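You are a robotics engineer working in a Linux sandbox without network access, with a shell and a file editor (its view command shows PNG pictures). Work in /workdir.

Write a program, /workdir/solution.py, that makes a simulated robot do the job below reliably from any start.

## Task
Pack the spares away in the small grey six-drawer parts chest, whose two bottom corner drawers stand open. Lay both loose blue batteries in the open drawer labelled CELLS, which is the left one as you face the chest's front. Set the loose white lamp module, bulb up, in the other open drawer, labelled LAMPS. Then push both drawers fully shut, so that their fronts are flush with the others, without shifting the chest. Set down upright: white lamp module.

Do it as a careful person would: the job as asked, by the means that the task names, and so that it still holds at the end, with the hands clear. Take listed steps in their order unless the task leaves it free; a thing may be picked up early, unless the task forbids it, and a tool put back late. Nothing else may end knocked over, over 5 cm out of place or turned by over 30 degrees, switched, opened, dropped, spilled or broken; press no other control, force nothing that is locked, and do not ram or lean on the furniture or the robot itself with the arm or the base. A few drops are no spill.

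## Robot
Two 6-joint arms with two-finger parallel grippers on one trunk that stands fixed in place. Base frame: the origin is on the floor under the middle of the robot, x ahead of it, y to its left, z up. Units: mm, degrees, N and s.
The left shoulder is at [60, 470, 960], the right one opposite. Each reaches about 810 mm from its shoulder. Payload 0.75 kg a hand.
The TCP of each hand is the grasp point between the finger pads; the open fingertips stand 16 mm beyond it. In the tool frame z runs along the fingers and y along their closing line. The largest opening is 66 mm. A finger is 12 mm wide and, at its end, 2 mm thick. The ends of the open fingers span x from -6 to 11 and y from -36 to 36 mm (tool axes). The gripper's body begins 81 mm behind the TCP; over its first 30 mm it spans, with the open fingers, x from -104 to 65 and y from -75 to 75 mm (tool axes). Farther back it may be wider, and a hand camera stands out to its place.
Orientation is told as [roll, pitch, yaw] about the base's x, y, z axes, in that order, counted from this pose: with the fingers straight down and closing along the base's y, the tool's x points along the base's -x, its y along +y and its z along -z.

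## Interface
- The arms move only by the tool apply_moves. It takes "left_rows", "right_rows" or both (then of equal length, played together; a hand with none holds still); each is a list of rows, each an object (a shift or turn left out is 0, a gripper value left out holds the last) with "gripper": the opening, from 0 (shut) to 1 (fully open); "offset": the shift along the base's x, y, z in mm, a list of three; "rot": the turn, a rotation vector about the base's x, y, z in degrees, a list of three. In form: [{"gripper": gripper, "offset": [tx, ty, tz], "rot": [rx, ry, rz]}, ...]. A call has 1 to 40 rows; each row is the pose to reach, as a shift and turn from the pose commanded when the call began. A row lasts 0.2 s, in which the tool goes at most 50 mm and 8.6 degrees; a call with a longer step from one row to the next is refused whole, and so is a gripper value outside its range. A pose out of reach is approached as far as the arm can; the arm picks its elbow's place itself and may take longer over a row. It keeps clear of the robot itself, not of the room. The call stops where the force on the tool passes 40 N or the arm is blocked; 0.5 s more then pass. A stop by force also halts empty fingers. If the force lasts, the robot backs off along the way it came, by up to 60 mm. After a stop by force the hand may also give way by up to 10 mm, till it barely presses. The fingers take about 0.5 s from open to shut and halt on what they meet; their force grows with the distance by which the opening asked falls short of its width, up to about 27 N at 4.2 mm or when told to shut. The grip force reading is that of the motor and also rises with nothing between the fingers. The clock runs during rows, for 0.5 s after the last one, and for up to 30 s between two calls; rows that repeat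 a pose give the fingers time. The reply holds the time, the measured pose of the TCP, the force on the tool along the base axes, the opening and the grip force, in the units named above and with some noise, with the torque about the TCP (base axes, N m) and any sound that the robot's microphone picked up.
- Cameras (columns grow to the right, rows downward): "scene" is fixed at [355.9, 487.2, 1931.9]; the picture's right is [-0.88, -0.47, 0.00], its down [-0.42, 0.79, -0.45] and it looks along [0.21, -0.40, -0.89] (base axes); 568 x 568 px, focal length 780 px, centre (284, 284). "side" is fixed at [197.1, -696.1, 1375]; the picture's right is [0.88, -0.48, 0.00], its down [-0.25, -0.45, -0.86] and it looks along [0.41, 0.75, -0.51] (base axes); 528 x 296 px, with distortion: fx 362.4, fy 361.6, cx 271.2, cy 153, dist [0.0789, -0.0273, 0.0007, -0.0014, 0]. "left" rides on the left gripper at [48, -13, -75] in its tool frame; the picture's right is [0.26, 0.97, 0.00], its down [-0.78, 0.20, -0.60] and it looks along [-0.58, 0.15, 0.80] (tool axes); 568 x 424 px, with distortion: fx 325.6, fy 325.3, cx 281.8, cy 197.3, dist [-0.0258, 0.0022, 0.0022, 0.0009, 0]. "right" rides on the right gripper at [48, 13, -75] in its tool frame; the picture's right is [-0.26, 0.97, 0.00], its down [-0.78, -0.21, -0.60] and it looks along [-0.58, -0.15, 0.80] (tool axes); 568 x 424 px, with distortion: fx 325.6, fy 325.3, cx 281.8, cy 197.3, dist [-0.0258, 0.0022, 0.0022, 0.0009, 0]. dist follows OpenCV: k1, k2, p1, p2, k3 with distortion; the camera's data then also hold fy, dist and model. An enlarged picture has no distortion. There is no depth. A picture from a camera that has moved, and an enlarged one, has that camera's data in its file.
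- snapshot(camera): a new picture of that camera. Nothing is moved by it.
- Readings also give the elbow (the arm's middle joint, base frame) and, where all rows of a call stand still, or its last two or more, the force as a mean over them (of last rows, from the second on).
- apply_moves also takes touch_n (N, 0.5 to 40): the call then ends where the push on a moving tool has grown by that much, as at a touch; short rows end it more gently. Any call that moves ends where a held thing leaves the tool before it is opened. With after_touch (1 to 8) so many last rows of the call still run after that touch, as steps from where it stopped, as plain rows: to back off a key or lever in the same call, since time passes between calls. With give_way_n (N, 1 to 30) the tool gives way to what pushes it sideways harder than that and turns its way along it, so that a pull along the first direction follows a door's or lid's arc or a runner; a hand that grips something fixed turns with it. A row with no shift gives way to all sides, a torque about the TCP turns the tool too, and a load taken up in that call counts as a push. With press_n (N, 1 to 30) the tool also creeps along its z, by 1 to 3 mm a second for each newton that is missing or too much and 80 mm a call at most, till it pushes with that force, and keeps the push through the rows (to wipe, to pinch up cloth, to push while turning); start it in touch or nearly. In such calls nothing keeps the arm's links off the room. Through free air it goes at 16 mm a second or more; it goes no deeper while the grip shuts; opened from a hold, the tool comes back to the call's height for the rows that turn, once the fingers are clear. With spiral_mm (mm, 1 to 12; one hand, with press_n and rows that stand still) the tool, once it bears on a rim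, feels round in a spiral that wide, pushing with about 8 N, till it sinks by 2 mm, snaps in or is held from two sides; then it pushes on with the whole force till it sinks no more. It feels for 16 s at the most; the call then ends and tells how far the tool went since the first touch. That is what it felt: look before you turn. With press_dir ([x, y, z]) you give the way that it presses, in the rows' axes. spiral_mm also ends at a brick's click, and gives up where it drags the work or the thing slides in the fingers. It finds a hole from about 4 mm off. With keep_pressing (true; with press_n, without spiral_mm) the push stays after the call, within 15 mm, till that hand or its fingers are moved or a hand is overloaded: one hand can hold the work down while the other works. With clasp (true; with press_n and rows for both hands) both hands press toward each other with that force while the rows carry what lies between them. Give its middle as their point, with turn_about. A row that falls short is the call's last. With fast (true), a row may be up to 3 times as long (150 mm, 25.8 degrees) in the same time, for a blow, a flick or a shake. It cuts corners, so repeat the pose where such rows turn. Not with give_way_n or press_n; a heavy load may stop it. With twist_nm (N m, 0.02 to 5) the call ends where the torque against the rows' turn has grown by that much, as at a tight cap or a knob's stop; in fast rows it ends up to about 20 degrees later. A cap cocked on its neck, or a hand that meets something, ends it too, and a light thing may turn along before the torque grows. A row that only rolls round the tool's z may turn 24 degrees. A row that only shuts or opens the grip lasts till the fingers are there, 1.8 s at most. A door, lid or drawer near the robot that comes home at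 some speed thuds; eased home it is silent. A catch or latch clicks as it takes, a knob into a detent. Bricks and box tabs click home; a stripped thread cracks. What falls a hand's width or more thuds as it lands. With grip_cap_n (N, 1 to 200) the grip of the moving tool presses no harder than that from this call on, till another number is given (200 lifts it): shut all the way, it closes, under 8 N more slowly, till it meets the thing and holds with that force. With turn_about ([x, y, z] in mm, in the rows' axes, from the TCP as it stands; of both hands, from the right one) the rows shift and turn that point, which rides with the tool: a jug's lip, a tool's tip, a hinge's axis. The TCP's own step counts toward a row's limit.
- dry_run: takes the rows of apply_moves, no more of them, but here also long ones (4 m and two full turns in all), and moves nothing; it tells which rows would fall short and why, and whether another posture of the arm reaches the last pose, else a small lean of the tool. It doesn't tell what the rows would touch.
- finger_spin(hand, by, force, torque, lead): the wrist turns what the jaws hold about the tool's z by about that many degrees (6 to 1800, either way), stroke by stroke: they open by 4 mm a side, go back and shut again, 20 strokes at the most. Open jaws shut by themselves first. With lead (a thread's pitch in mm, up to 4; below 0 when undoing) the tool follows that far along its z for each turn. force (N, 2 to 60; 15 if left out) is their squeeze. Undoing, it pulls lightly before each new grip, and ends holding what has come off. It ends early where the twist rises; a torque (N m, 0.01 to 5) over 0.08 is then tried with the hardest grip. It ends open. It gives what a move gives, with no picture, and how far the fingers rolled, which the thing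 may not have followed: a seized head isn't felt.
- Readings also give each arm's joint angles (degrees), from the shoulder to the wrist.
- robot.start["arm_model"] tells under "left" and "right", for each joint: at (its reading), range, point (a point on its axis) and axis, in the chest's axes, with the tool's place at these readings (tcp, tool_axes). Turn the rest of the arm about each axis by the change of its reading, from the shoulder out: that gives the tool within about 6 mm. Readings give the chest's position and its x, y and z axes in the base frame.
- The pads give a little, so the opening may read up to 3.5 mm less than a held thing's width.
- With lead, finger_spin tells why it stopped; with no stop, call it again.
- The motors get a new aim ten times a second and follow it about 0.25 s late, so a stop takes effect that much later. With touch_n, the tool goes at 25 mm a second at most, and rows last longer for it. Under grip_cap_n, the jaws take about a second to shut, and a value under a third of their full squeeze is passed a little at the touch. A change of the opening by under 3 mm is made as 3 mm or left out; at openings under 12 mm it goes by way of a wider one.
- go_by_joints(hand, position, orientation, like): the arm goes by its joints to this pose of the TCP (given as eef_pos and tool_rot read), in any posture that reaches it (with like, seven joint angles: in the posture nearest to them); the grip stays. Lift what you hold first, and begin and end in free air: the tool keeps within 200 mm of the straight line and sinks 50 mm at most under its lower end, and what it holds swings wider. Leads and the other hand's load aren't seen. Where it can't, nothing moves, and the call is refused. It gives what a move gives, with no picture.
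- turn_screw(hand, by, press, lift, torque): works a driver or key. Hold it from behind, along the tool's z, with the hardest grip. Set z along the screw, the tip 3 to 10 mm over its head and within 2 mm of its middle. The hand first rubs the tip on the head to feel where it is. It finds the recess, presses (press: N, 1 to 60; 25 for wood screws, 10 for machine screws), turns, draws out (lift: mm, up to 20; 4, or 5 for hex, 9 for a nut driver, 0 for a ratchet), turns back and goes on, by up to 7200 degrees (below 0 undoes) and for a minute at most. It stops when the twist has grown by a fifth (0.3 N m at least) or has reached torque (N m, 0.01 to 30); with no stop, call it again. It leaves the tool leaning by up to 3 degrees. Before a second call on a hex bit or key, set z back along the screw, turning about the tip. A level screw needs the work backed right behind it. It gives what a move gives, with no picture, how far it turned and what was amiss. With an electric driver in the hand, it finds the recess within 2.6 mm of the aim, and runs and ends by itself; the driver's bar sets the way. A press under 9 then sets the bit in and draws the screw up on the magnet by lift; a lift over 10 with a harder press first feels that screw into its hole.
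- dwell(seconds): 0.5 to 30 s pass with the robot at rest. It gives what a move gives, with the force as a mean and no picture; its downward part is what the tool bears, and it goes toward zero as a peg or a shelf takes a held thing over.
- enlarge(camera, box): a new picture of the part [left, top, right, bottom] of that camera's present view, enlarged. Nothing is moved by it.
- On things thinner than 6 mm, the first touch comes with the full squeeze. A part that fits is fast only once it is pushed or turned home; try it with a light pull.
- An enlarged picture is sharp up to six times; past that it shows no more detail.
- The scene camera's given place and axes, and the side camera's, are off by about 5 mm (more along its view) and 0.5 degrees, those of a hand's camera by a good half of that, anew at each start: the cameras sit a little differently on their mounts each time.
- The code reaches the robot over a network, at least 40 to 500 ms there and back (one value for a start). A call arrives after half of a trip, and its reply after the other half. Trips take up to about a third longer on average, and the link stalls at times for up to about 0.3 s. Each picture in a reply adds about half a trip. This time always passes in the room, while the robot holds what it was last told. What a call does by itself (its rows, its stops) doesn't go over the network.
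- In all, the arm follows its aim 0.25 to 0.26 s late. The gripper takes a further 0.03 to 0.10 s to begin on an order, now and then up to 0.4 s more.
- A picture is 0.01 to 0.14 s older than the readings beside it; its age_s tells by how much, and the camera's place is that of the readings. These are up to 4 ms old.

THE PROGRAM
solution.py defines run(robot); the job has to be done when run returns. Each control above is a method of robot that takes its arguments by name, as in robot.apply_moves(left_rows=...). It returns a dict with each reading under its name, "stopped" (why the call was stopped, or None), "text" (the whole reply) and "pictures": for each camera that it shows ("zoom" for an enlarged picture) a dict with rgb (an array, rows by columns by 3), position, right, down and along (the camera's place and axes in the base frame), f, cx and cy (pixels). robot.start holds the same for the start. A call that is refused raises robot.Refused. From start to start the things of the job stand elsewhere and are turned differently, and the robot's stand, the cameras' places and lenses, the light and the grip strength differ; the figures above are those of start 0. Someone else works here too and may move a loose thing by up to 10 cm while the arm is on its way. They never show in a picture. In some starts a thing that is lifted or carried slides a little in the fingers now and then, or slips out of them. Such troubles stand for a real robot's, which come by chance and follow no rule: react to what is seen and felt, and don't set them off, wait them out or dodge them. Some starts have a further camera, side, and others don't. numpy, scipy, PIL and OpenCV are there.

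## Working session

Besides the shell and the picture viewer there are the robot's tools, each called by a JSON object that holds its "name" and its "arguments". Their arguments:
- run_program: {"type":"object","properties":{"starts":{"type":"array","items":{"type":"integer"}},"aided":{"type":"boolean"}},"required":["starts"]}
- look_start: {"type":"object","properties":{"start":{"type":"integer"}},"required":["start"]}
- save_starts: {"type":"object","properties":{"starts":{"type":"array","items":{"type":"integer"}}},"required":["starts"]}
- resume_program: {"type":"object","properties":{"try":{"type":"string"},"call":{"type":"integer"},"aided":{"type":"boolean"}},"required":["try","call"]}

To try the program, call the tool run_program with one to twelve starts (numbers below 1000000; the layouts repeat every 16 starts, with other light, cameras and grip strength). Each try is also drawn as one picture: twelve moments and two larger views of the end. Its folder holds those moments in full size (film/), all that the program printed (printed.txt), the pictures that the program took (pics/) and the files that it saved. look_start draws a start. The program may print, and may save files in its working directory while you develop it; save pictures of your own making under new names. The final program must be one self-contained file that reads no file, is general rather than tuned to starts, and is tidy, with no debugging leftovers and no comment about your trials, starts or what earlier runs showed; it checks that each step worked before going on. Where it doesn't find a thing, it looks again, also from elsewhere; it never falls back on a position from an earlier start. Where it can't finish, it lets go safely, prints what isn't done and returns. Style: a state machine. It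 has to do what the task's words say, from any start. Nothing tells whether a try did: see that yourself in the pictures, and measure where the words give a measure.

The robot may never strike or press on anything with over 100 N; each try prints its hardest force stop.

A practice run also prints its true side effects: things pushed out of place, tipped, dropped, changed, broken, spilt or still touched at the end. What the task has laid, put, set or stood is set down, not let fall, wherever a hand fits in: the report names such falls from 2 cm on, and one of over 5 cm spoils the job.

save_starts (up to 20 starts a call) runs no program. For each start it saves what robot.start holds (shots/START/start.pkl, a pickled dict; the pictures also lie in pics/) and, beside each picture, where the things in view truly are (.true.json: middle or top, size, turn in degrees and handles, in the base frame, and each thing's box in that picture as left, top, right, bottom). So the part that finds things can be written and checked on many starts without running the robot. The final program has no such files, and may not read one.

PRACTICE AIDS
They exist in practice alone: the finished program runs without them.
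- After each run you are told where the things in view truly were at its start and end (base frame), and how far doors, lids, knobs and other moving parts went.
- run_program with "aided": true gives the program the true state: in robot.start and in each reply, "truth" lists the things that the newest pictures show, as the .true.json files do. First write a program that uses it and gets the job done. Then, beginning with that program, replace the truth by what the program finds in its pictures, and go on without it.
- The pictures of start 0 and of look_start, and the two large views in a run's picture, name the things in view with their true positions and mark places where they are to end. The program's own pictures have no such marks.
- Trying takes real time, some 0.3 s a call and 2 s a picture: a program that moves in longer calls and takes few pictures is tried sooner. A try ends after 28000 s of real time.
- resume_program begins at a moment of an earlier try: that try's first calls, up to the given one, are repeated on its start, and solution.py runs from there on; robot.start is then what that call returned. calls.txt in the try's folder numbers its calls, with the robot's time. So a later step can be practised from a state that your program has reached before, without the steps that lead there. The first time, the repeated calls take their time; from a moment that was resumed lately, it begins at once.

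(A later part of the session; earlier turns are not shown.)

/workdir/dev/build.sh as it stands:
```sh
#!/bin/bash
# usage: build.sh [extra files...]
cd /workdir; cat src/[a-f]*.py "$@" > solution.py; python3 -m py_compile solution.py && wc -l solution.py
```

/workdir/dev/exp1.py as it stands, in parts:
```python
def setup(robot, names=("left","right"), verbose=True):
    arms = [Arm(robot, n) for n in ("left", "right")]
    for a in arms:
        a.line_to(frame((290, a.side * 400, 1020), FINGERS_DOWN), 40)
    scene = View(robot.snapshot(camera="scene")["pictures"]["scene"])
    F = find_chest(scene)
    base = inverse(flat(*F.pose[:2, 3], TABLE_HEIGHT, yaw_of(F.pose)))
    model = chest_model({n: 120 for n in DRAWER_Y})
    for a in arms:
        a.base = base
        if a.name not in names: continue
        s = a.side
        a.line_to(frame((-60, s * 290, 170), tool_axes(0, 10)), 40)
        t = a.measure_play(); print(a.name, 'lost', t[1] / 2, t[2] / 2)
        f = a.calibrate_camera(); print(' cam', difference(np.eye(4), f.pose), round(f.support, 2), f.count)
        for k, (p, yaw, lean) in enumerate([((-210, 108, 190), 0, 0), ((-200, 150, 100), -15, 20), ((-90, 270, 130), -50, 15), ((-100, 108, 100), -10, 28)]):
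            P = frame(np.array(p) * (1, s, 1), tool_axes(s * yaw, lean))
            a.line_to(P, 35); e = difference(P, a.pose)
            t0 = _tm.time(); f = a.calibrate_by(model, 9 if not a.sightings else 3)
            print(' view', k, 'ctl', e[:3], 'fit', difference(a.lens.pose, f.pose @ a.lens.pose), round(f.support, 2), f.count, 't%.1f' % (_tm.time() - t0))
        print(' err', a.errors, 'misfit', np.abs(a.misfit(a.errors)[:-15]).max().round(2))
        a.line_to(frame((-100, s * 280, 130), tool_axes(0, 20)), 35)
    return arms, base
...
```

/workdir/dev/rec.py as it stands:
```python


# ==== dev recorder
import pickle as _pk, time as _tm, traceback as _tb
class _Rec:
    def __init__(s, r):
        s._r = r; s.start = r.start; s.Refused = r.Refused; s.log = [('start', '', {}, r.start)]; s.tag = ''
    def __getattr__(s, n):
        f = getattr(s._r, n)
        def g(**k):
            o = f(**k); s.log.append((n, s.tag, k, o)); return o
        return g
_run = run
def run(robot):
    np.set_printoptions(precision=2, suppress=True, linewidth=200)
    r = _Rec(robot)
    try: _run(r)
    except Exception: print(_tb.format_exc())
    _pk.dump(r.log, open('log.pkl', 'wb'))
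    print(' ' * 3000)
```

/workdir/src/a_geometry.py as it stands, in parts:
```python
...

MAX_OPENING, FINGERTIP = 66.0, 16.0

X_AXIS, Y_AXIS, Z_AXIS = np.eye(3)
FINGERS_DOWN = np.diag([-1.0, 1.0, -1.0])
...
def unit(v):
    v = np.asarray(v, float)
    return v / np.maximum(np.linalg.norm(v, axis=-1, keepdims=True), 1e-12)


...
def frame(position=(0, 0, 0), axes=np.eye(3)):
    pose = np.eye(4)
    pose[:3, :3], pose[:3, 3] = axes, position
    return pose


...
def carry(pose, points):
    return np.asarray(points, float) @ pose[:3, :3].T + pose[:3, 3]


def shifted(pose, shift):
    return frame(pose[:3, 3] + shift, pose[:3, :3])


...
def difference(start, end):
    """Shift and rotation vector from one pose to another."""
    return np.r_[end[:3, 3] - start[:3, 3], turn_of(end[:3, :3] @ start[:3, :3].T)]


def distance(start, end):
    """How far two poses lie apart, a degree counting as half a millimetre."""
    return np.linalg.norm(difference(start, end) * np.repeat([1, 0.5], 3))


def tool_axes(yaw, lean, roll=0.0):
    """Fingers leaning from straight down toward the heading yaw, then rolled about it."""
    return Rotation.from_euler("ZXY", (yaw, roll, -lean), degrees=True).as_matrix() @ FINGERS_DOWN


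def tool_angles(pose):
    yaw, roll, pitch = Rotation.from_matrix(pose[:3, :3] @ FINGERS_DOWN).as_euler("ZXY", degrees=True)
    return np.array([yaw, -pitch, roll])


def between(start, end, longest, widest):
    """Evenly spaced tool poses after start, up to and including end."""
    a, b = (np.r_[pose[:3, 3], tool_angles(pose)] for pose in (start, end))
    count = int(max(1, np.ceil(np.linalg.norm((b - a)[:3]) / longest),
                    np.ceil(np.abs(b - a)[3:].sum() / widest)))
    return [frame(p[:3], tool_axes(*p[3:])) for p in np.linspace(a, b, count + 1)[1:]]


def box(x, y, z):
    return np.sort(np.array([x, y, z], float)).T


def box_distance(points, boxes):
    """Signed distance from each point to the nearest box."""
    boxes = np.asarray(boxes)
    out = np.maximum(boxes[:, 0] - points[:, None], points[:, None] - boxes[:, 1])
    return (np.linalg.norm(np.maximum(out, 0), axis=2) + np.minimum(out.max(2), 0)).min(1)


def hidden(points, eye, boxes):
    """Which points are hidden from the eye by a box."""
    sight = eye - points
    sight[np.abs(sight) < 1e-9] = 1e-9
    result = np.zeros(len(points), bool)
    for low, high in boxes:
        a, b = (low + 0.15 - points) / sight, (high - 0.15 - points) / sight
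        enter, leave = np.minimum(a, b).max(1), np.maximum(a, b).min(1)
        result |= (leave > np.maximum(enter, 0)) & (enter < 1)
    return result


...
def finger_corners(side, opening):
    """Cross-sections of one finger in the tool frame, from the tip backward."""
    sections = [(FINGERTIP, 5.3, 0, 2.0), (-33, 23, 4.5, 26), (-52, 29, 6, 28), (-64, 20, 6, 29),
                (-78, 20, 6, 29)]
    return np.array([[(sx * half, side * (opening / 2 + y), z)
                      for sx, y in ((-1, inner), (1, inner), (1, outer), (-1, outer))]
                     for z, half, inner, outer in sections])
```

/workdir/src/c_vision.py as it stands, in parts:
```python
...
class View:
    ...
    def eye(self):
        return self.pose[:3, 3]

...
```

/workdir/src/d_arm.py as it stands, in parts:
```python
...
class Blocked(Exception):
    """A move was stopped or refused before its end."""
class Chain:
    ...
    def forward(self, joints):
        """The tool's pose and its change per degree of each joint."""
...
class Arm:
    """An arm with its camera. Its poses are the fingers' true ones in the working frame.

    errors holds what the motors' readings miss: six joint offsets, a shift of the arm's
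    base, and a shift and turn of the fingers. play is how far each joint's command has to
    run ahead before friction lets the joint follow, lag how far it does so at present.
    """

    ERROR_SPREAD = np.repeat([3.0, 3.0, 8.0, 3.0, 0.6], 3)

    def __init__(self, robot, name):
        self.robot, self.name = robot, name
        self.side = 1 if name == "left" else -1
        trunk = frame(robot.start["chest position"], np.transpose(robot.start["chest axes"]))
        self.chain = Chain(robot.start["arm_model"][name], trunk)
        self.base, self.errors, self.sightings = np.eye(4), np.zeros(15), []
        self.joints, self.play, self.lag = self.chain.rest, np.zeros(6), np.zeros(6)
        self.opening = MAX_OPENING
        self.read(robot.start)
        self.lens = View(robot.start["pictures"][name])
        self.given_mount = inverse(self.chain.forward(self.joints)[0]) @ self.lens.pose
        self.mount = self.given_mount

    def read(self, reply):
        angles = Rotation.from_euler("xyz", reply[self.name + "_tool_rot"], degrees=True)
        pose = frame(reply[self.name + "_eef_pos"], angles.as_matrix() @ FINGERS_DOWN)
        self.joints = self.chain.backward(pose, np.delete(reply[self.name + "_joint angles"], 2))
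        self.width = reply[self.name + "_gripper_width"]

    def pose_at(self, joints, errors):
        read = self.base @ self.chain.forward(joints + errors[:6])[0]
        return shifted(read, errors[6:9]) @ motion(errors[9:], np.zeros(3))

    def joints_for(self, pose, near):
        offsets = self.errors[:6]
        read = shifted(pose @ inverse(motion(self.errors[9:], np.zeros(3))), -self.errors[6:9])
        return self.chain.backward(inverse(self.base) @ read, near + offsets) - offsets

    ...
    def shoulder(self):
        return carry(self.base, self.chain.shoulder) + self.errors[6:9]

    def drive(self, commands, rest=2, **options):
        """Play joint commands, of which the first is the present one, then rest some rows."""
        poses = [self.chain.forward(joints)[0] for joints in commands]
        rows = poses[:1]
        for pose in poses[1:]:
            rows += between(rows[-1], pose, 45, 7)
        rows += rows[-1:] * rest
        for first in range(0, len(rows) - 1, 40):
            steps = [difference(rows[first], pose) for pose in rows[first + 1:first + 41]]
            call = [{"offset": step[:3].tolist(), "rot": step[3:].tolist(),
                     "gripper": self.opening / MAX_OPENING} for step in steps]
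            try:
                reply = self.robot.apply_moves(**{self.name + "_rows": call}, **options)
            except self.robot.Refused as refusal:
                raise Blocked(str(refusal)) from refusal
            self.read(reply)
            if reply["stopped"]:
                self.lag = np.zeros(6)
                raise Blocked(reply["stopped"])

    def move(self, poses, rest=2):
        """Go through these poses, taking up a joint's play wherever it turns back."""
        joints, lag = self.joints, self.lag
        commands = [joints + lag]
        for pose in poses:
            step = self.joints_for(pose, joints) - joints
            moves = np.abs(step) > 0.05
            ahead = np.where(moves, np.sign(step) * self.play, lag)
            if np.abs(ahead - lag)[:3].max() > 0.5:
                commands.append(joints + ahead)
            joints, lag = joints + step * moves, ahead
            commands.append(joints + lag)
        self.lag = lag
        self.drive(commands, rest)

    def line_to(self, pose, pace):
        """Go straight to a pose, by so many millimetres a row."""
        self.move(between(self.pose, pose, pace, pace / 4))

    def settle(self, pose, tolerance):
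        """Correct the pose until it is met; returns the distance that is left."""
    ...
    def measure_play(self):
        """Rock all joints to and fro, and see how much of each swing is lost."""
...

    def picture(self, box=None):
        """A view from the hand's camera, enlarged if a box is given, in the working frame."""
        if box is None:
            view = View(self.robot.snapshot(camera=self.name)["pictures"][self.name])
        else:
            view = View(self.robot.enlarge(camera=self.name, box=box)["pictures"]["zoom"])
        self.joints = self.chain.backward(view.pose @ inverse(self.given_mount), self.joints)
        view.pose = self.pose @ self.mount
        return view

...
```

```bash
cd /workdir; python3 - <<'E'
p='/workdir/src/d_arm.py'; s=open(p).read()
a=s.index("    def drive("); b=s.index("    def picture(")
s=s[:a]+'''    def drive(self, commands, rest=2, **options):
        """Play joint commands, then rest for some rows."""
        rows = [self.chain.forward(self.command)[0]]
        for joints in commands:
            rows += between(rows[-1], self.chain.forward(joints)[0], 45, 8)
        rows += rows[-1:] * rest
        for first in range(0, len(rows) - 1, 40):
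            steps = [difference(rows[first], pose) for pose in rows[first + 1:first + 41]]
            call = [{"offset": step[:3].tolist(), "rot": step[3:].tolist(),
                     "gripper": self.opening / MAX_OPENING} for step in steps]
            reply = self.robot.apply_moves(**{self.name + "_rows": call}, **options)
            self.read(reply)
            if reply["stopped"]:
                self.command = self.joints
                raise Blocked(reply["stopped"])
        self.command = commands[-1] if commands else self.command

    def move(self, poses):
        """Go through these poses, each joint's command leading it by its lag."""
        joints, lag, heading = self.joints, self.command - self.joints, np.zeros(6)
        commands = []
        for pose in poses:
            step = self.joints_for(pose, joints) - joints
            heading = np.where(np.abs(step) > 0.04, np.sign(step), heading)
            lead = np.select([heading > 0, heading < 0], self.lags, lag)
            if np.abs(lead - lag).max() > 1:
                commands.append(joints + lead)
            joints, lag = joints + step, lead
            commands.append(joints + lag)
        self.drive(commands)
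        self.lags += np.array([heading > 0, heading < 0]) * self.LAG_GAIN * (joints - self.joints)

    def line_to(self, pose, pace):
        """Go straight to a pose, by so many millimetres a row."""
        self.move(between(self.pose, pose, pace, pace / 4))

    def settle(self, pose, tolerance):
        """Correct the pose until it is met; returns the distance that is left."""
        for _ in range(4):
            if distance(self.pose, pose) <= tolerance:
                break
            self.line_to(pose, 6)
        return distance(self.pose, pose)

    def set_opening(self, opening, **options):
        self.opening = opening
        self.drive([], rest=5, **options)

    def anchor(self):
        """Command the present pose outright, so that the command is known from here on."""
        pose = self.chain.forward(self.joints)[0]
        angles = Rotation.from_matrix(pose[:3, :3] @ FINGERS_DOWN).as_euler("xyz", degrees=True)
        self.command = self.joints
        self.read(self.robot.go_by_joints(hand=self.name, position=pose[:3, 3].tolist(),
                                          orientation=angles.tolist(),
                                          like=np.insert(self.joints, 2, 0).tolist()))

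'''+s[b:]
s=s.replace('''        self.joints, self.play, self.lag = self.chain.rest, np.zeros(6), np.zeros(6)
        self.opening = MAX_OPENING
        self.read(robot.start)
''','''        self.read(robot.start)
        self.command, self.lags, self.opening = self.joints, np.zeros((2, 6)), MAX_OPENING
''')
s=s.replace('''    ERROR_SPREAD = np.repeat([3.0, 3.0, 8.0, 3.0, 0.6], 3)
''','''    ERROR_SPREAD = np.repeat([3.0, 3.0, 8.0, 3.0, 0.6], 3)
    LAG_GAIN = np.array([0.5, 0.9, 0.5, 0.3, 0.4, 0.3])
''')
s=s.replace('''base, and a shift and turn of the fingers. play is how far each joint's command has to
    run ahead before friction lets the joint follow, lag how far it does so at present.''','''base, and a shift and turn of the fingers. lags holds how far friction and weight keep
    each joint from its command when it turns forward and backward; every move refines it.''')
open(p,'w').write(s)
p='/workdir/dev/exp1.py'; s=open(p).read()
s=s.replace("FINGERS_DOWN), 40)\n    scene","FINGERS_DOWN), 40); a.anchor()\n    scene")
s=s.replace("        t = a.measure_play(); print(a.name, 'lost', t[1] / 2, t[2] / 2)\n","")
s=s[:s.index("def run(")]
open(p,'w').write(s)
E
cat > dev/exp3.py <<'E'
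def run(robot):
    arms, base = setup(robot)
    rng = np.random.default_rng(0)
    for a in arms:
        print(a.lags)
        for k in range(7):
            while True:
                P = frame((rng.uniform(-100, 80), a.side * rng.uniform(280, 370), 130), tool_axes(rng.uniform(-60, 60), rng.uniform(15, 40)))
                d = max(np.linalg.norm(carry(P, (0, 0, b - 200)) - a.shoulder) for b in (0, 70))
                if d < 580: break
            a.line_to(P, 35); out = [difference(P, a.pose)[:3]]
            for back in (45, 70):
                Q = P @ frame((0, 0, back)); a.line_to(Q, 8); out.append(difference(Q, a.pose)[:3])
            for j in range(3):
                a.line_to(Q, 8); out.append(difference(Q, a.pose)[:3])
            a.line_to(P, 15); out.append(difference(P, a.pose)[:3])
            print(a.name[0], int(d), ' | '.join(' '.join('%4.1f' % v for v in o) for o in out))
        print(a.lags)
E
dev/build.sh dev/exp1.py dev/exp3.py dev/rec.py
```

```text
909 solution.py
```

{"name": "run_program", "arguments": {"starts": [0,7], "aided": true}}

```text
start 0: the program ran to its end; ended at 226 s after 125 calls; force stops 0; side effects: none; picture: runs/008_start0/film.png
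truly, at the start (base frame, mm): battery middle [694.0, 248.0, 807.0], turned 6.0 degrees; inside of the cells drawer top [600.0, 108.0, 808.0], turned -90.0 degrees; battery middle [741.0, 300.0, 807.0], turned 65.0 degrees; lamp module middle [595.0, -324.0, 816.0], turned -154.0 degrees; inside of the lamps drawer top [600.0, -108.0, 808.0], turned -90.0 degrees; cells drawer middle [615.0, 108.0, 821.0], slid to 120.0 (shut 0.0, open 125.0); lamps drawer middle [615.0, -108.0, 821.0], slid to 120.0 (shut 0.0, open 125.0)
truly, at the end (base frame, mm): battery middle [694.0, 248.0, 807.0], turned 6.0 degrees; inside of the cells drawer top [600.0, 108.0, 808.0], turned -90.0 degrees; battery middle [741.0, 300.0, 807.0], turned 65.0 degrees; lamp module middle [577.0, -396.0, 816.0], turned -156.0 degrees; inside of the lamps drawer top [600.0, -108.0, 808.0], turned -90.0 degrees; cells drawer middle [615.0, 108.0, 821.0], slid to 120.0 (shut 0.0, open 125.0); lamps drawer middle [615.0, -108.0, 821.0], slid to 120.0 (shut 0.0, open 125.0); links drawer middle [735.0, 108.0, 883.0], slid to 0.0 (shut 0.0, open 125.0); leds drawer middle [735.0, -108.0, 883.0], slid to 0.0 (shut 0.0, open 125.0); five-stud link middle [854.0, -463.0, 817.0], turned 0.0 degrees; battery middle [882.0, -367.0, 819.0], turned 0.0 degrees; battery middle [882.0, -386.0, 819.0], turned 180.0 degrees; battery holder middle [882.0, -387.0, 815.0], turned 0.0 degrees; fuses drawer middle [735.0, 0.0, 883.0], slid to 0.0 (shut 0.0, open 125.0); parts chest middle [740.0, 0.0, 864.0], turned -90.0 degrees; fuse module middle [882.0, -519.0, 810.0], turned 0.0 degrees
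truly, parts that move: cells drawer slides from 0 (shut) to 125 (open) mm: 120 at the start, 120 to 120 on the way, 120 at the end; lamps drawer slides from 0 (shut) to 125 (open) mm: 120 at the start, 120 to 120 on the way, 120 at the end; links drawer slides from 0 (shut) to 125 (open) mm: 0 at the start, 0 to 0 on the way, 0 at the end; fuses drawer slides from 0 (shut) to 125 (open) mm: 0 at the start, 0 to 0 on the way, 0 at the end; resistors drawer slides from 0 (shut) to 125 (open) mm: 0 at the start, 0 to 0 on the way, 0 at the end; leds drawer slides from 0 (shut) to 125 (open) mm: 0 at the start, 0 to 0 on the way, 0 at the end

start 7: the program ran to its end; ended at 241 s after 125 calls; force stops 0; side effects: none; picture: runs/008_start7/film.png
truly, at the start (base frame, mm): battery middle [491.0, 347.0, 807.0], turned 76.0 degrees; inside of the cells drawer top [550.0, 108.0, 808.0], turned -90.0 degrees; battery middle [679.0, 328.0, 807.0], turned 11.0 degrees; lamp module middle [509.0, -256.0, 816.0], turned -50.0 degrees; inside of the lamps drawer top [550.0, -108.0, 808.0], turned -90.0 degrees; cells drawer middle [565.0, 108.0, 821.0], slid to 120.0 (shut 0.0, open 125.0); lamps drawer middle [565.0, -108.0, 821.0], slid to 120.0 (shut 0.0, open 125.0); links drawer middle [685.0, 108.0, 883.0], slid to 0.0 (shut 0.0, open 125.0); leds drawer middle [685.0, -108.0, 883.0], slid to 0.0 (shut 0.0, open 125.0); fuses drawer middle [685.0, 0.0, 883.0], slid to 0.0 (shut 0.0, open 125.0); parts chest middle [690.0, 0.0, 864.0], turned -90.0 degrees; resistors drawer middle [685.0, 0.0, 821.0], slid to 0.0 (shut 0.0, open 125.0)
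truly, at the end (base frame, mm): battery middle [491.0, 347.0, 807.0], turned 76.0 degrees; inside of the cells drawer top [550.0, 108.0, 808.0], turned -90.0 degrees; battery middle [679.0, 328.0, 807.0], turned 11.0 degrees; lamp module middle [509.0, -256.0, 816.0], turned -50.0 degrees; inside of the lamps drawer top [550.0, -108.0, 808.0], turned -90.0 degrees; cells drawer middle [565.0, 108.0, 821.0], slid to 120.0 (shut 0.0, open 125.0); lamps drawer middle [565.0, -108.0, 821.0], slid to 120.0 (shut 0.0, open 125.0); leds drawer middle [685.0, -108.0, 883.0], slid to 0.0 (shut 0.0, open 125.0); links drawer middle [685.0, 108.0, 883.0], slid to 0.0 (shut 0.0, open 125.0); battery middle [832.0, -367.0, 819.0], turned 0.0 degrees; battery middle [832.0, -386.0, 819.0], turned 180.0 degrees; battery holder middle [832.0, -387.0, 815.0], turned 0.0 degrees; five-stud link middle [804.0, -463.0, 817.0], turned 0.0 degrees; fuses drawer middle [685.0, 0.0, 883.0], slid to 0.0 (shut 0.0, open 125.0); parts chest middle [690.0, 0.0, 864.0], turned -90.0 degrees; lead middle [910.0, 197.0, 843.0]
truly, parts that move: cells drawer slides from 0 (shut) to 125 (open) mm: 120 at the start, 120 to 120 on the way, 120 at the end; lamps drawer slides from 0 (shut) to 125 (open) mm: 120 at the start, 120 to 120 on the way, 120 at the end; links drawer slides from 0 (shut) to 125 (open) mm: 0 at the start, 0 to 0 on the way, 0 at the end; leds drawer slides from 0 (shut) to 125 (open) mm: 0 at the start, 0 to 0 on the way, 0 at the end; fuses drawer slides from 0 (shut) to 125 (open) mm: 0 at the start, 0 to 0 on the way, 0 at the end; resistors drawer slides from 0 (shut) to 125 (open) mm: 0 at the start, 0 to 0 on the way, 0 at the end
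```

```bash
cd /workdir; cat runs/008_start0/printed.txt runs/008_start7/printed.txt | cut -c1-180
```

```text
 cam [ 0.04  1.87 -0.56 -0.06 -0.36  0.03] 1.0 152
 view 0 ctl [-3.03  5.08  0.9 ] fit [-5.11  0.22 -1.85  1.83  0.09 -0.58] 0.88 477 t1.7
 view 1 ctl [ -2.93   0.64 -21.93] fit [ 0.79 -2.31  0.3   0.11 -0.27  0.15] 0.92 436 t1.5
 view 2 ctl [-2.99 -1.01 -1.34] fit [-1.29 -1.82  1.55  0.09  0.22 -0.19] 0.82 423 t1.3
 view 3 ctl [-0.48  2.74 -5.75] fit [-1.02  0.05  0.19  0.12 -0.05  0.08] 0.9 371 t1.5
 err [-0.62  0.22  0.05  1.37 -1.43  0.06  4.09  0.82  4.49  3.09 -0.08  1.17  0.14 -0.06 -0.  ] misfit 0.84
 cam [ 2.1   0.18  0.22 -0.28 -0.46 -0.05] 1.0 154
 view 0 ctl [ -2.87  -1.33 -14.9 ] fit [-15.33   7.26  -5.85   1.21  -3.96   0.98] 0.87 386 t1.8
 view 1 ctl [ -4.94  -1.61 -19.89] fit [-1.88  0.99  1.93 -0.69 -0.2  -0.04] 0.92 463 t1.5
 view 2 ctl [-0.11  3.36  6.61] fit [-0.25  0.66  0.9  -0.09  0.26  0.21] 0.87 450 t1.3
 view 3 ctl [1.68 1.25 0.38] fit [-0.87 -0.85  0.04 -0.16 -0.08 -0.04] 0.88 352 t1.5
 err [-0.43  0.07  0.16  1.76  3.24  0.7  21.41 -3.44  3.76  1.11  0.55  1.61  0.01  0.09  0.03] misfit 0.94
[[ 0.04  0.03 -0.47  0.14  0.33 -0.17]
 [-0.24 -1.93 -1.27 -0.03 -0.26 -0.2 ]]
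l 492  1.4 -1.1 -0.0 |  1.9 -1.4  1.7 |  1.7  0.2  0.8 |  1.5  1.4  0.7 | -0.1  1.2 -1.0 | -1.1 -0.4 -1.2 |  1.1 -0.3 -3.3
l 498  0.8 -0.2  2.6 | -0.4 -0.2 -1.8 | -0.0  0.4 -0.9 |  1.8  0.7  0.1 | -1.6  0.4 -2.2 | -0.0 -0.9 -0.7 |  0.1  1.6  0.5
l 526 -0.2 -0.3 -1.1 | -1.7  0.0 -2.0 | -0.9 -0.0  0.6 |  0.1 -0.7 -0.3 | -0.5 -0.5 -0.8 | -0.4 -0.4 -0.9 |  1.0  0.8  0.7
l 505 -0.7 -0.4 -1.0 |  1.1 -0.2  0.6 |  0.1 -0.3  0.2 | -0.4  0.7 -0.8 | -0.8  0.5 -0.5 |  0.3 -0.1  1.7 | -0.5 -0.7 -1.2
l 566 -0.9 -0.1 -0.8 |  0.2 -1.9 -0.8 |  0.8 -0.5  1.6 |  1.2  0.5 -0.7 | -0.8  0.1 -0.0 | -0.6  0.1  0.4 |  0.4  0.7 -0.5
l 551  1.6  0.1  0.6 | -0.6  1.9 -0.5 |  1.4  0.1 -1.5 | -2.3  1.2 -2.7 | -2.0 -0.3 -0.4 |  0.3 -0.2  0.7 | -0.4 -0.4  1.9
l 499  2.0  0.1  2.5 | -0.2  2.1 -0.1 |  1.3 -0.4 -0.8 | -0.7  0.2 -1.3 |  0.1 -0.4  0.4 | -0.1 -0.5  0.7 |  0.5 -0.5  1.5
[[ 0.18 -0.45  0.08  0.37  0.12 -0.13]
 [-0.19 -2.6  -0.73 -0.08 -0.3  -0.23]]
[[-0.01 -0.58  0.04  0.1   0.56  0.08]
 [ 0.14 -2.54 -0.98 -0.25 -0.45  0.12]]
r 505 -0.5  2.3  3.1 |  0.5  3.7  2.6 | -1.1  1.4 -0.6 | -1.7  0.3 -0.3 | -0.6 -0.6 -1.5 |  0.7 -0.8  2.0 |  1.7 -1.0 -1.6
r 526  0.0 -2.6 -1.6 |  0.8  0.9 -1.5 | -0.2  0.4  2.2 |  0.6  0.3  0.1 | -0.3 -0.6 -0.6 | -0.3 -0.6 -0.7 | -1.3 -0.5 -0.5
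r 571 -1.6 -0.3 -1.2 |  0.8 -1.4 -1.9 |  1.5  0.2  3.5 | -0.7 -1.6 -2.2 |  0.6 -1.1 -2.2 |  0.6 -0.7 -0.1 | -1.4  0.2 -0.5
r 571 -0.7  1.4  0.4 |  0.4 -0.9 -0.9 | -0.1  0.1 -0.4 | -0.3 -0.4 -1.9 | -0.2  0.2 -1.8 | -0.4  0.4 -1.1 |  0.4  0.9  3.7
r 500  2.1 -0.2  3.7 | -1.0  0.4 -0.0 | -0.5 -0.2 -0.2 |  1.4 -0.1  0.8 | -0.1 -0.0 -0.5 | -0.6  0.1 -0.4 | -1.0  0.9  2.8
r 463 -0.0  0.8  1.8 |  0.4  1.0 -0.6 |  0.1  1.1  1.1 | -0.5 -0.2 -2.4 | -0.8  0.2 -1.3 | -0.5 -0.8 -1.9 |  0.5 -1.9  0.8
r 451  0.2  1.0 -0.2 |  1.1 -0.9  2.3 |  0.6  0.4 -0.5 |  1.2 -0.2  0.9 | -1.8 -1.0 -1.9 | -0.8 -1.1 -1.1 |  0.8 -0.3  2.5
[[ 0.04 -0.34  0.19  0.11  0.24  0.29]
 [-0.09 -2.6  -1.13 -0.19  0.01  0.16]]
                                                                                                                                                                                    
 cam [-0.57 -1.62 -2.2   0.28 -0.18 -0.14] 1.0 151
 view 0 ctl [ 0.17 -1.17 -5.3 ] fit [ 3.27 11.76  0.01 -0.13  1.04 -1.3 ] 0.88 496 t1.8
 view 1 ctl [ -3.18   5.16 -17.72] fit [ 1.23 -1.08 -0.1  -0.25 -0.15  0.06] 0.9 476 t1.6
 view 2 ctl [ 1.33 -0.95  1.3 ] fit [ 0.71 -0.97  1.19 -0.01  0.17 -0.12] 0.81 442 t1.3
 view 3 ctl [-1.21  1.31 -3.1 ] fit [-0.73 -0.31  0.51  0.06 -0.01  0.06] 0.89 378 t1.4
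 err [ 0.2   0.3  -0.23 -0.79 -0.64  1.44 -2.64 -7.23  3.14  2.06 -1.42  1.16 -0.01 -0.   -0.06] misfit 0.88
 cam [ 1.55  0.75  4.66 -0.36 -0.17  0.1 ] 1.0 154
 view 0 ctl [ 1.18 -4.37 -1.9 ] fit [ 0.39  5.32 -1.22 -1.47  0.18  3.78] 0.89 450 t1.9
 view 1 ctl [ -3.43  -5.63 -18.62] fit [-1.13  1.91 -0.1  -0.3  -0.18 -0.15] 0.91 510 t1.4
 view 2 ctl [ 0.81 -0.54 -3.86] fit [-2.11  1.42  0.99  0.1   0.24  0.23] 0.89 427 t1.3
 view 3 ctl [-1.94  0.54  0.6 ] fit [-0.31 -0.84  0.48 -0.12 -0.12  0.05] 0.85 380 t1.5
 err [-0.28 -0.2   0.43  0.99 -1.35  3.32  1.12 -8.15  2.32  3.41 -1.36  1.09 -0.05 -0.04  0.12] misfit 0.69
[[-0.06 -0.25 -0.03  0.1   0.4   0.01]
 [-0.12 -2.27 -0.88 -0.05 -0.11 -0.15]]
l 570 -1.3  1.0 -0.5 |  1.3  2.5 -1.3 | -1.1  0.1 -3.4 | -0.4  0.3  0.4 |  0.7 -0.3  0.9 | -1.8 -0.1 -1.9 |  0.2 -0.8 -4.2
l 546 -0.7  0.1 -0.1 | -2.5  2.1 -2.4 | -1.4  1.5 -1.4 |  0.7 -0.7 -0.9 |  1.8  1.0  4.6 |  0.8  0.3 -1.6 |  1.8 -0.9  4.0
l 548 -0.3  0.3 -0.5 | -0.6 -1.9 -1.8 | -0.3 -0.6  0.2 | -0.5 -0.5 -0.3 | -0.4 -0.0 -0.8 |  0.2  1.6 -1.1 |  0.1  1.0  0.3
l 572 -0.1  0.0 -1.0 |  0.3  0.8 -1.1 | -0.8 -1.7  1.0 |  0.8  0.4 -1.3 | -1.6  1.3 -2.0 | -2.2  1.3 -3.2 | -1.7 -0.4 -1.8
l 448  0.4 -2.0  5.4 |  2.4  0.8  4.4 |  0.4 -0.3 -0.1 |  1.3 -0.7  0.4 |  0.8 -0.2  0.2 |  0.5 -0.1  0.4 | -0.9 -1.3 -0.8
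l 576 -1.3  0.3 -2.4 | -1.7 -0.8 -4.8 |  1.2 -0.3 -0.1 |  2.7 -0.8  0.2 |  1.0  0.0 -2.5 |  0.6  0.2 -0.3 | -2.5  0.7 -0.1
l 551  0.8 -0.6  2.0 |  1.2  0.1  3.8 | -0.6  0.4  0.8 | -0.3  1.0 -2.1 | -2.5  1.1 -5.3 |  0.3  0.2  2.1 |  1.9  1.4  1.7
[[ 0.18 -0.22  0.12 -0.11  0.11  0.27]
 [-0.13 -3.01 -0.85 -0.27  0.07 -0.21]]
[[ 0.2   0.08 -0.03  0.1   0.19  0.04]
 [-0.3  -2.11 -1.13 -0.13 -0.12 -0.24]]
r 448 -1.2 -2.2 -2.5 |  1.4  0.7  1.0 |  2.7 -0.4  0.4 |  2.0 -0.7 -0.4 | -0.6  0.4 -1.5 |  0.7 -1.7 -0.0 |  0.1 -0.8  1.3
r 515 -0.0  0.6 -1.4 |  1.1  1.7  0.7 |  0.6  0.0  0.9 |  1.5  0.3  0.6 | -2.4 -0.1 -3.3 |  1.8  0.3  2.2 |  1.4  0.6 -1.0
r 530 -1.6 -0.9 -1.4 | -1.3  1.1 -1.4 |  0.8  0.1 -1.0 | -0.6 -0.3  0.8 | -0.1 -0.0  0.6 | -0.2  0.2  0.7 | -0.8  0.1 -0.5
r 492 -0.7 -0.4  1.8 | -0.1  1.3 -0.0 | -0.1 -0.4 -0.3 |  1.6  0.3  0.1 | -0.2 -0.9 -0.7 | -0.6 -1.0 -1.0 | -1.2  1.7  2.7
r 443  0.8 -0.4  3.3 | -1.8  1.1  1.0 | -0.3 -1.2 -0.0 |  0.8 -0.0 -0.4 |  0.5 -0.2 -0.4 | -0.2 -0.6 -0.5 | -0.8 -0.1 -1.0
r 529  0.2  0.6 -2.7 |  1.1  0.9  2.0 |  0.6  0.4  1.8 |  0.7  1.1 -0.4 | -0.0  0.5 -2.4 |  0.2 -0.5 -0.9 | -0.6  0.8 -4.6
r 537 -0.3 -1.2  0.5 |  0.6  0.6 -2.0 | -0.4 -1.2  1.1 |  0.1 -0.6 -0.2 |  0.2 -0.3 -0.2 |  0.3  0.4 -0.2 | -0.5  1.1  0.9
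[[ 0.22 -0.28  0.04  0.11  0.06  0.29]
 [-0.14 -2.94 -0.48 -0.33 -0.24 -0.04]]
                                                                                                                                                                                    
```

```bash
cd /workdir; python3 - <<'E'
p='/workdir/src/a_geometry.py'; s=open(p).read()
a=s.index("def distance("); b=s.index("def box(")
s=s[:a]+'''def tool_axes(yaw, lean, roll=0.0):
    """Fingers leaning from straight down toward the heading yaw, then rolled about it."""
    angles = np.stack(np.broadcast_arrays(yaw, roll, -lean), -1)
    return Rotation.from_euler("ZXY", angles, degrees=True).as_matrix() @ FINGERS_DOWN


def tool_pose(x, y, z, yaw, lean, roll=0.0):
    return frame((x, y, z), tool_axes(yaw, lean, roll))


def coordinates(pose):
    """A tool pose as x, y, z, yaw, lean and roll."""
    yaw, roll, pitch = Rotation.from_matrix(pose[:3, :3] @ FINGERS_DOWN).as_euler("ZXY", degrees=True)
    return np.r_[pose[:3, 3], yaw, -pitch, roll]


def between(start, end, longest, widest):
    """Evenly spaced tool poses after start, up to and including end."""
    a, b = coordinates(start), coordinates(end)
    count = int(max(1, np.ceil(np.linalg.norm((b - a)[:3]) / longest),
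                    np.ceil(np.abs(b - a)[3:].sum() / widest)))
    return [tool_pose(*p) for p in np.linspace(a, b, count + 1)[1:]]


'''+s[b:]
a=s.index("def box_distance("); b=s.index("def hidden(")
s=s[:a]+'''def box_surface(bounds, spacing):
    """A grid of points on a box's faces."""
    grid = np.array(list(product(*(np.linspace(low, high, int(np.ceil((high - low) / spacing)) + 1)
                                   for low, high in bounds.T))))
    return grid[((grid == bounds[0]) | (grid == bounds[1])).any(1)]


def clearance(clouds, boxes):
    """How far each cloud of points keeps from the boxes; below zero where it enters one."""
    clouds = np.ascontiguousarray(np.moveaxis(clouds, -1, 0), np.float32)
    least = np.full(clouds.shape[1:-1], 99.0)
    for low, high in np.asarray(boxes, np.float32):
        out = [np.maximum(low[k] - clouds[k], clouds[k] - high[k]) for k in range(3)]
        gap = np.sqrt(sum(np.maximum(part, 0) ** 2 for part in out))
        least = np.minimum(least, (gap + np.minimum(np.maximum.reduce(out), 0)).min(-1))
    return least


'''+s[b:]
s=s.replace("MAX_OPENING, FINGERTIP = 66.0, 16.0\n","""MAX_OPENING, FINGERTIP, TIP_HALF_WIDTH = 66.0, 16.0, 5.3
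WRIST_LENGTH, ARM_LENGTH, EASY_REACH, FULL_REACH = 200.0, 606.0, 540.0, 588.0
CARRY_HEIGHT = 71.0
""").replace("(FINGERTIP, 5.3, 0, 2.0), (-33, 23, 4.5, 26), (-52, 29, 6, 28), (-64, 20, 6, 29),\n                (-78","(FINGERTIP, TIP_HALF_WIDTH, 0, 2), (-33, 23, 4.5, 26), (-52, 29, 6, 28),\n                (-64, 20, 6, 29), (-78")
open(p,'w').write(s)

p='/workdir/src/d_arm.py'; s=open(p).read()
a=s.index("    def settle("); b=s.index("    def set_opening(")
s=s[:a]+'''    def settle(self, pose, tolerance, tries=4):
        """Correct the position until it is met, and return what is still missing.

        Small corrections leave out the shoulder, whose friction makes it too coarse.
        """
        weight = np.repeat([1.0, 0.5], 3)
        for _ in range(tries):
            miss = difference(self.pose, pose)
            if np.linalg.norm(miss[:3]) <= tolerance:
                break
            if np.linalg.norm(miss[:3]) > 6:
                self.line_to(pose, 6)
                continue
            slope = np.kron(np.eye(2), self.base[:3, :3]) @ self.chain.forward(self.joints)[1]
            slope[:, 1] = 0
            step = np.linalg.lstsq(slope * weight[:, None], miss * weight, rcond=None)[0]
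            self.move([self.pose_at(self.joints + step, self.errors)])
        return pose[:3, 3] - self.pose[:3, 3]

'''+s[b:]
s=s.replace('''    LAG_GAIN =''','''    USUAL_LAGS = np.array([[0.1, -0.2, 0, 0.1, 0.2, 0.1], [-0.1, -2.3, -0.8, -0.1, -0.2, -0.1]])
    LAG_GAIN =''').replace("self.joints, np.zeros((2, 6)), MAX_OPENING","self.joints, self.USUAL_LAGS.copy(), MAX_OPENING")
open(p,'w').write(s)
E
cat > src/e_plan.py <<'E'
# ------------------------------------------------------------------ planning

Plan = namedtuple("Plan", "pose hover opening cost")


def finger_points(side):
    """Points on one shut finger, in the tool frame."""
    corners = finger_corners(side, 0)[::-1]
    lines = np.concatenate([corners, (corners[:, ::2] + corners[:, 1::2]) / 2], 1)
    return np.array([[np.interp(z, line[:, 2], line[:, k]) for k in range(3)]
                     for line in lines.transpose(1, 0, 2) for z in np.linspace(FINGERTIP, -74, 16)])


def body_points(side):
    """Points on the gripper's rail, camera, bracket and housing, in the tool frame."""
    parts = [(box((-22, 22), (-77, 77), (-78, -102)), 24),
             (box((37, 64), (-2 * side, -28 * side), (-73, -98)), 14),
             (box((-106, -62), (-26, 26), (-92, -115)), 26),
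             (box((-40, 35), (-32, 32), (-102, -WRIST_LENGTH)), 50)]
    return np.concatenate([box_surface(*part) for part in parts])


FINGER_POINTS = {side: finger_points(side) for side in (-1, 1)}
BODY_POINTS = {side: body_points(side) for side in (-1, 1)}


def hand_points(arm, opening):
    """Points on a hand in its tool frame, for one opening or for each of several."""
    half = np.asarray(opening, float)[..., None, None] / 2 * Y_AXIS
    return np.concatenate([FINGER_POINTS[1] + half, FINGER_POINTS[-1] - half,
                           BODY_POINTS[arm.side] + 0 * half], -2)


def excess(amount, scale):
    return (np.maximum(amount, 0) / scale) ** 2


def crowding(room):
    """The cost of passing things this closely."""
    return excess(10 - room, 3.5) + excess(3 - room, 0.6)


def strain(arm, positions, axes):
    """The cost of holding the hand like this, near the ends of the arm's reach or joints."""
    wrist = positions - WRIST_LENGTH * axes[..., 2] - arm.shoulder
    reach = np.linalg.norm(wrist, axis=-1)
    outward = unit(wrist * (1, 1, 0))
    pitch = np.arcsin(wrist[..., 2] / reach) - np.arccos(np.minimum(reach / ARM_LENGTH, 1))
    forearm = outward * np.cos(pitch)[..., None] + Z_AXIS * np.sin(pitch)[..., None]
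    bend = np.degrees(np.arccos((forearm * axes[..., 2]).sum(-1)))
    twist = np.degrees(np.arccos(-(unit(axes[..., 0] * (1, 1, 0)) * outward).sum(-1) * 0.9999))
    return (excess(reach - EASY_REACH, 20) + excess(reach - FULL_REACH, 1) + excess(30 - bend, 5)
            + excess(bend - 105, 5) + excess(twist - 100, 8) + (twist / 120) ** 2)


def within_reach(arm, pose):
    """The pose, drawn toward the shoulder as far as the arm needs."""
    wrist = carry(pose, -WRIST_LENGTH * Z_AXIS) - arm.shoulder
    beyond = np.hypot(*wrist[:2]) - np.sqrt(max((FULL_REACH - 10) ** 2 - wrist[2] ** 2, 0))
    return shifted(pose, -max(beyond, 0) * unit(wrist * (1, 1, 0)))


def heading(arm, point):
    """The yaw at which the hand points from the shoulder toward a point."""
    return np.degrees(np.arctan2(*(np.asarray(point)[:2] - arm.shoulder[:2])[::-1]))


def cheapest(arm, offer, bounds, rise, boxes):
    """The best of the poses on offer, with a straight way to it from a hover above.

    bounds are those of yaw, lean, roll and of offer's further arguments. For many tool
    axes at once, offer gives the position, opening and cost, and the points of the load.
    """
    def assess(values):
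        slant, yaw, lean, roll, *further = values.reshape(len(bounds) + 1, -1)
        axes = tool_axes(yaw, lean, roll)
        position, opening, cost, load = offer(axes, *further)
        back = rise * (axes[..., 2] / axes[:, 2:, 2] * (1, 1, 0) * slant[:, None] + Z_AXIS)
        hand = hand_points(arm, opening) @ axes.transpose(0, 2, 1) + position[:, None]
        room = np.minimum(clearance(hand, boxes), hand[:, hand[0, :, 0].size - len(BODY_POINTS[1]):, 2].min(1))
        for share in (0.2, 0.5, 0.8, 1):
            cloud = np.concatenate([hand, load], 1) + share * back[:, None]
            room = np.minimum(room, clearance(cloud, boxes))
        cost = (cost + crowding(room) + (slant - 1) ** 2
                + np.maximum(strain(arm, position, axes), strain(arm, position + back, axes)))
        return cost, Plan(frame(position[0], axes[0]), frame(position[0] + back[0], axes[0]),
                          float(opening[0]), float(cost[0]))
    found = differential_evolution(lambda values: assess(values)[0], [(0, 1.4)] + bounds, seed=0,
                                   strategy="randtobest1bin", popsize=12, maxiter=40, tol=0.002,
                                   polish=False, vectorized=True, updating="deferred")
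    return assess(found.x)[1]


def route(arm, end, boxes, load):
    """Poses from the hand's present one to end, as low and direct as the boxes allow."""
    points = np.concatenate([hand_points(arm, max(arm.width, arm.opening)), load])

    def room(poses):
        return clearance(np.array([carry(pose, points) for pose in poses]), boxes).min()

    a, b = coordinates(arm.pose), coordinates(end)
    corner = np.array([min(a[0], b[0]), arm.side * max(arm.side * a[1], arm.side * b[1])])
    ways = [[]]
    for rise, spot, share in product((0, 25, 60, 110),
                                     ((a + b)[:2] / 2, corner, corner + (-40, 40 * arm.side)),
                                     (0.5, 0, 1)):
        z = max(a[2], b[2]) + rise
        ways.append([np.r_[a[:2], z, a[3:]], np.r_[spot, z, (a + share * (b - a))[3:]],
                     np.r_[b[:2], z, b[3:]]])
    wanted, options = min(14, room([arm.pose, end]) - 1), []
    for way in ways:
        corners = [arm.pose] + [within_reach(arm, tool_pose(*via)) for via in way] + [end]
        poses = [within_reach(arm, pose) for pair in zip(corners, corners[1:])
                 for pose in between(*pair, 11, 3.5)][:-1] + [end]
        options.append((room(poses), poses))
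        if options[-1][0] >= wanted:
            break
    gap, poses = max(options, key=lambda option: option[0])
    if gap < min(3, wanted):
        raise Blocked("no clear way")
    return poses


E
grep -n "distance(" src/*.py
```

```text
(no output)
```

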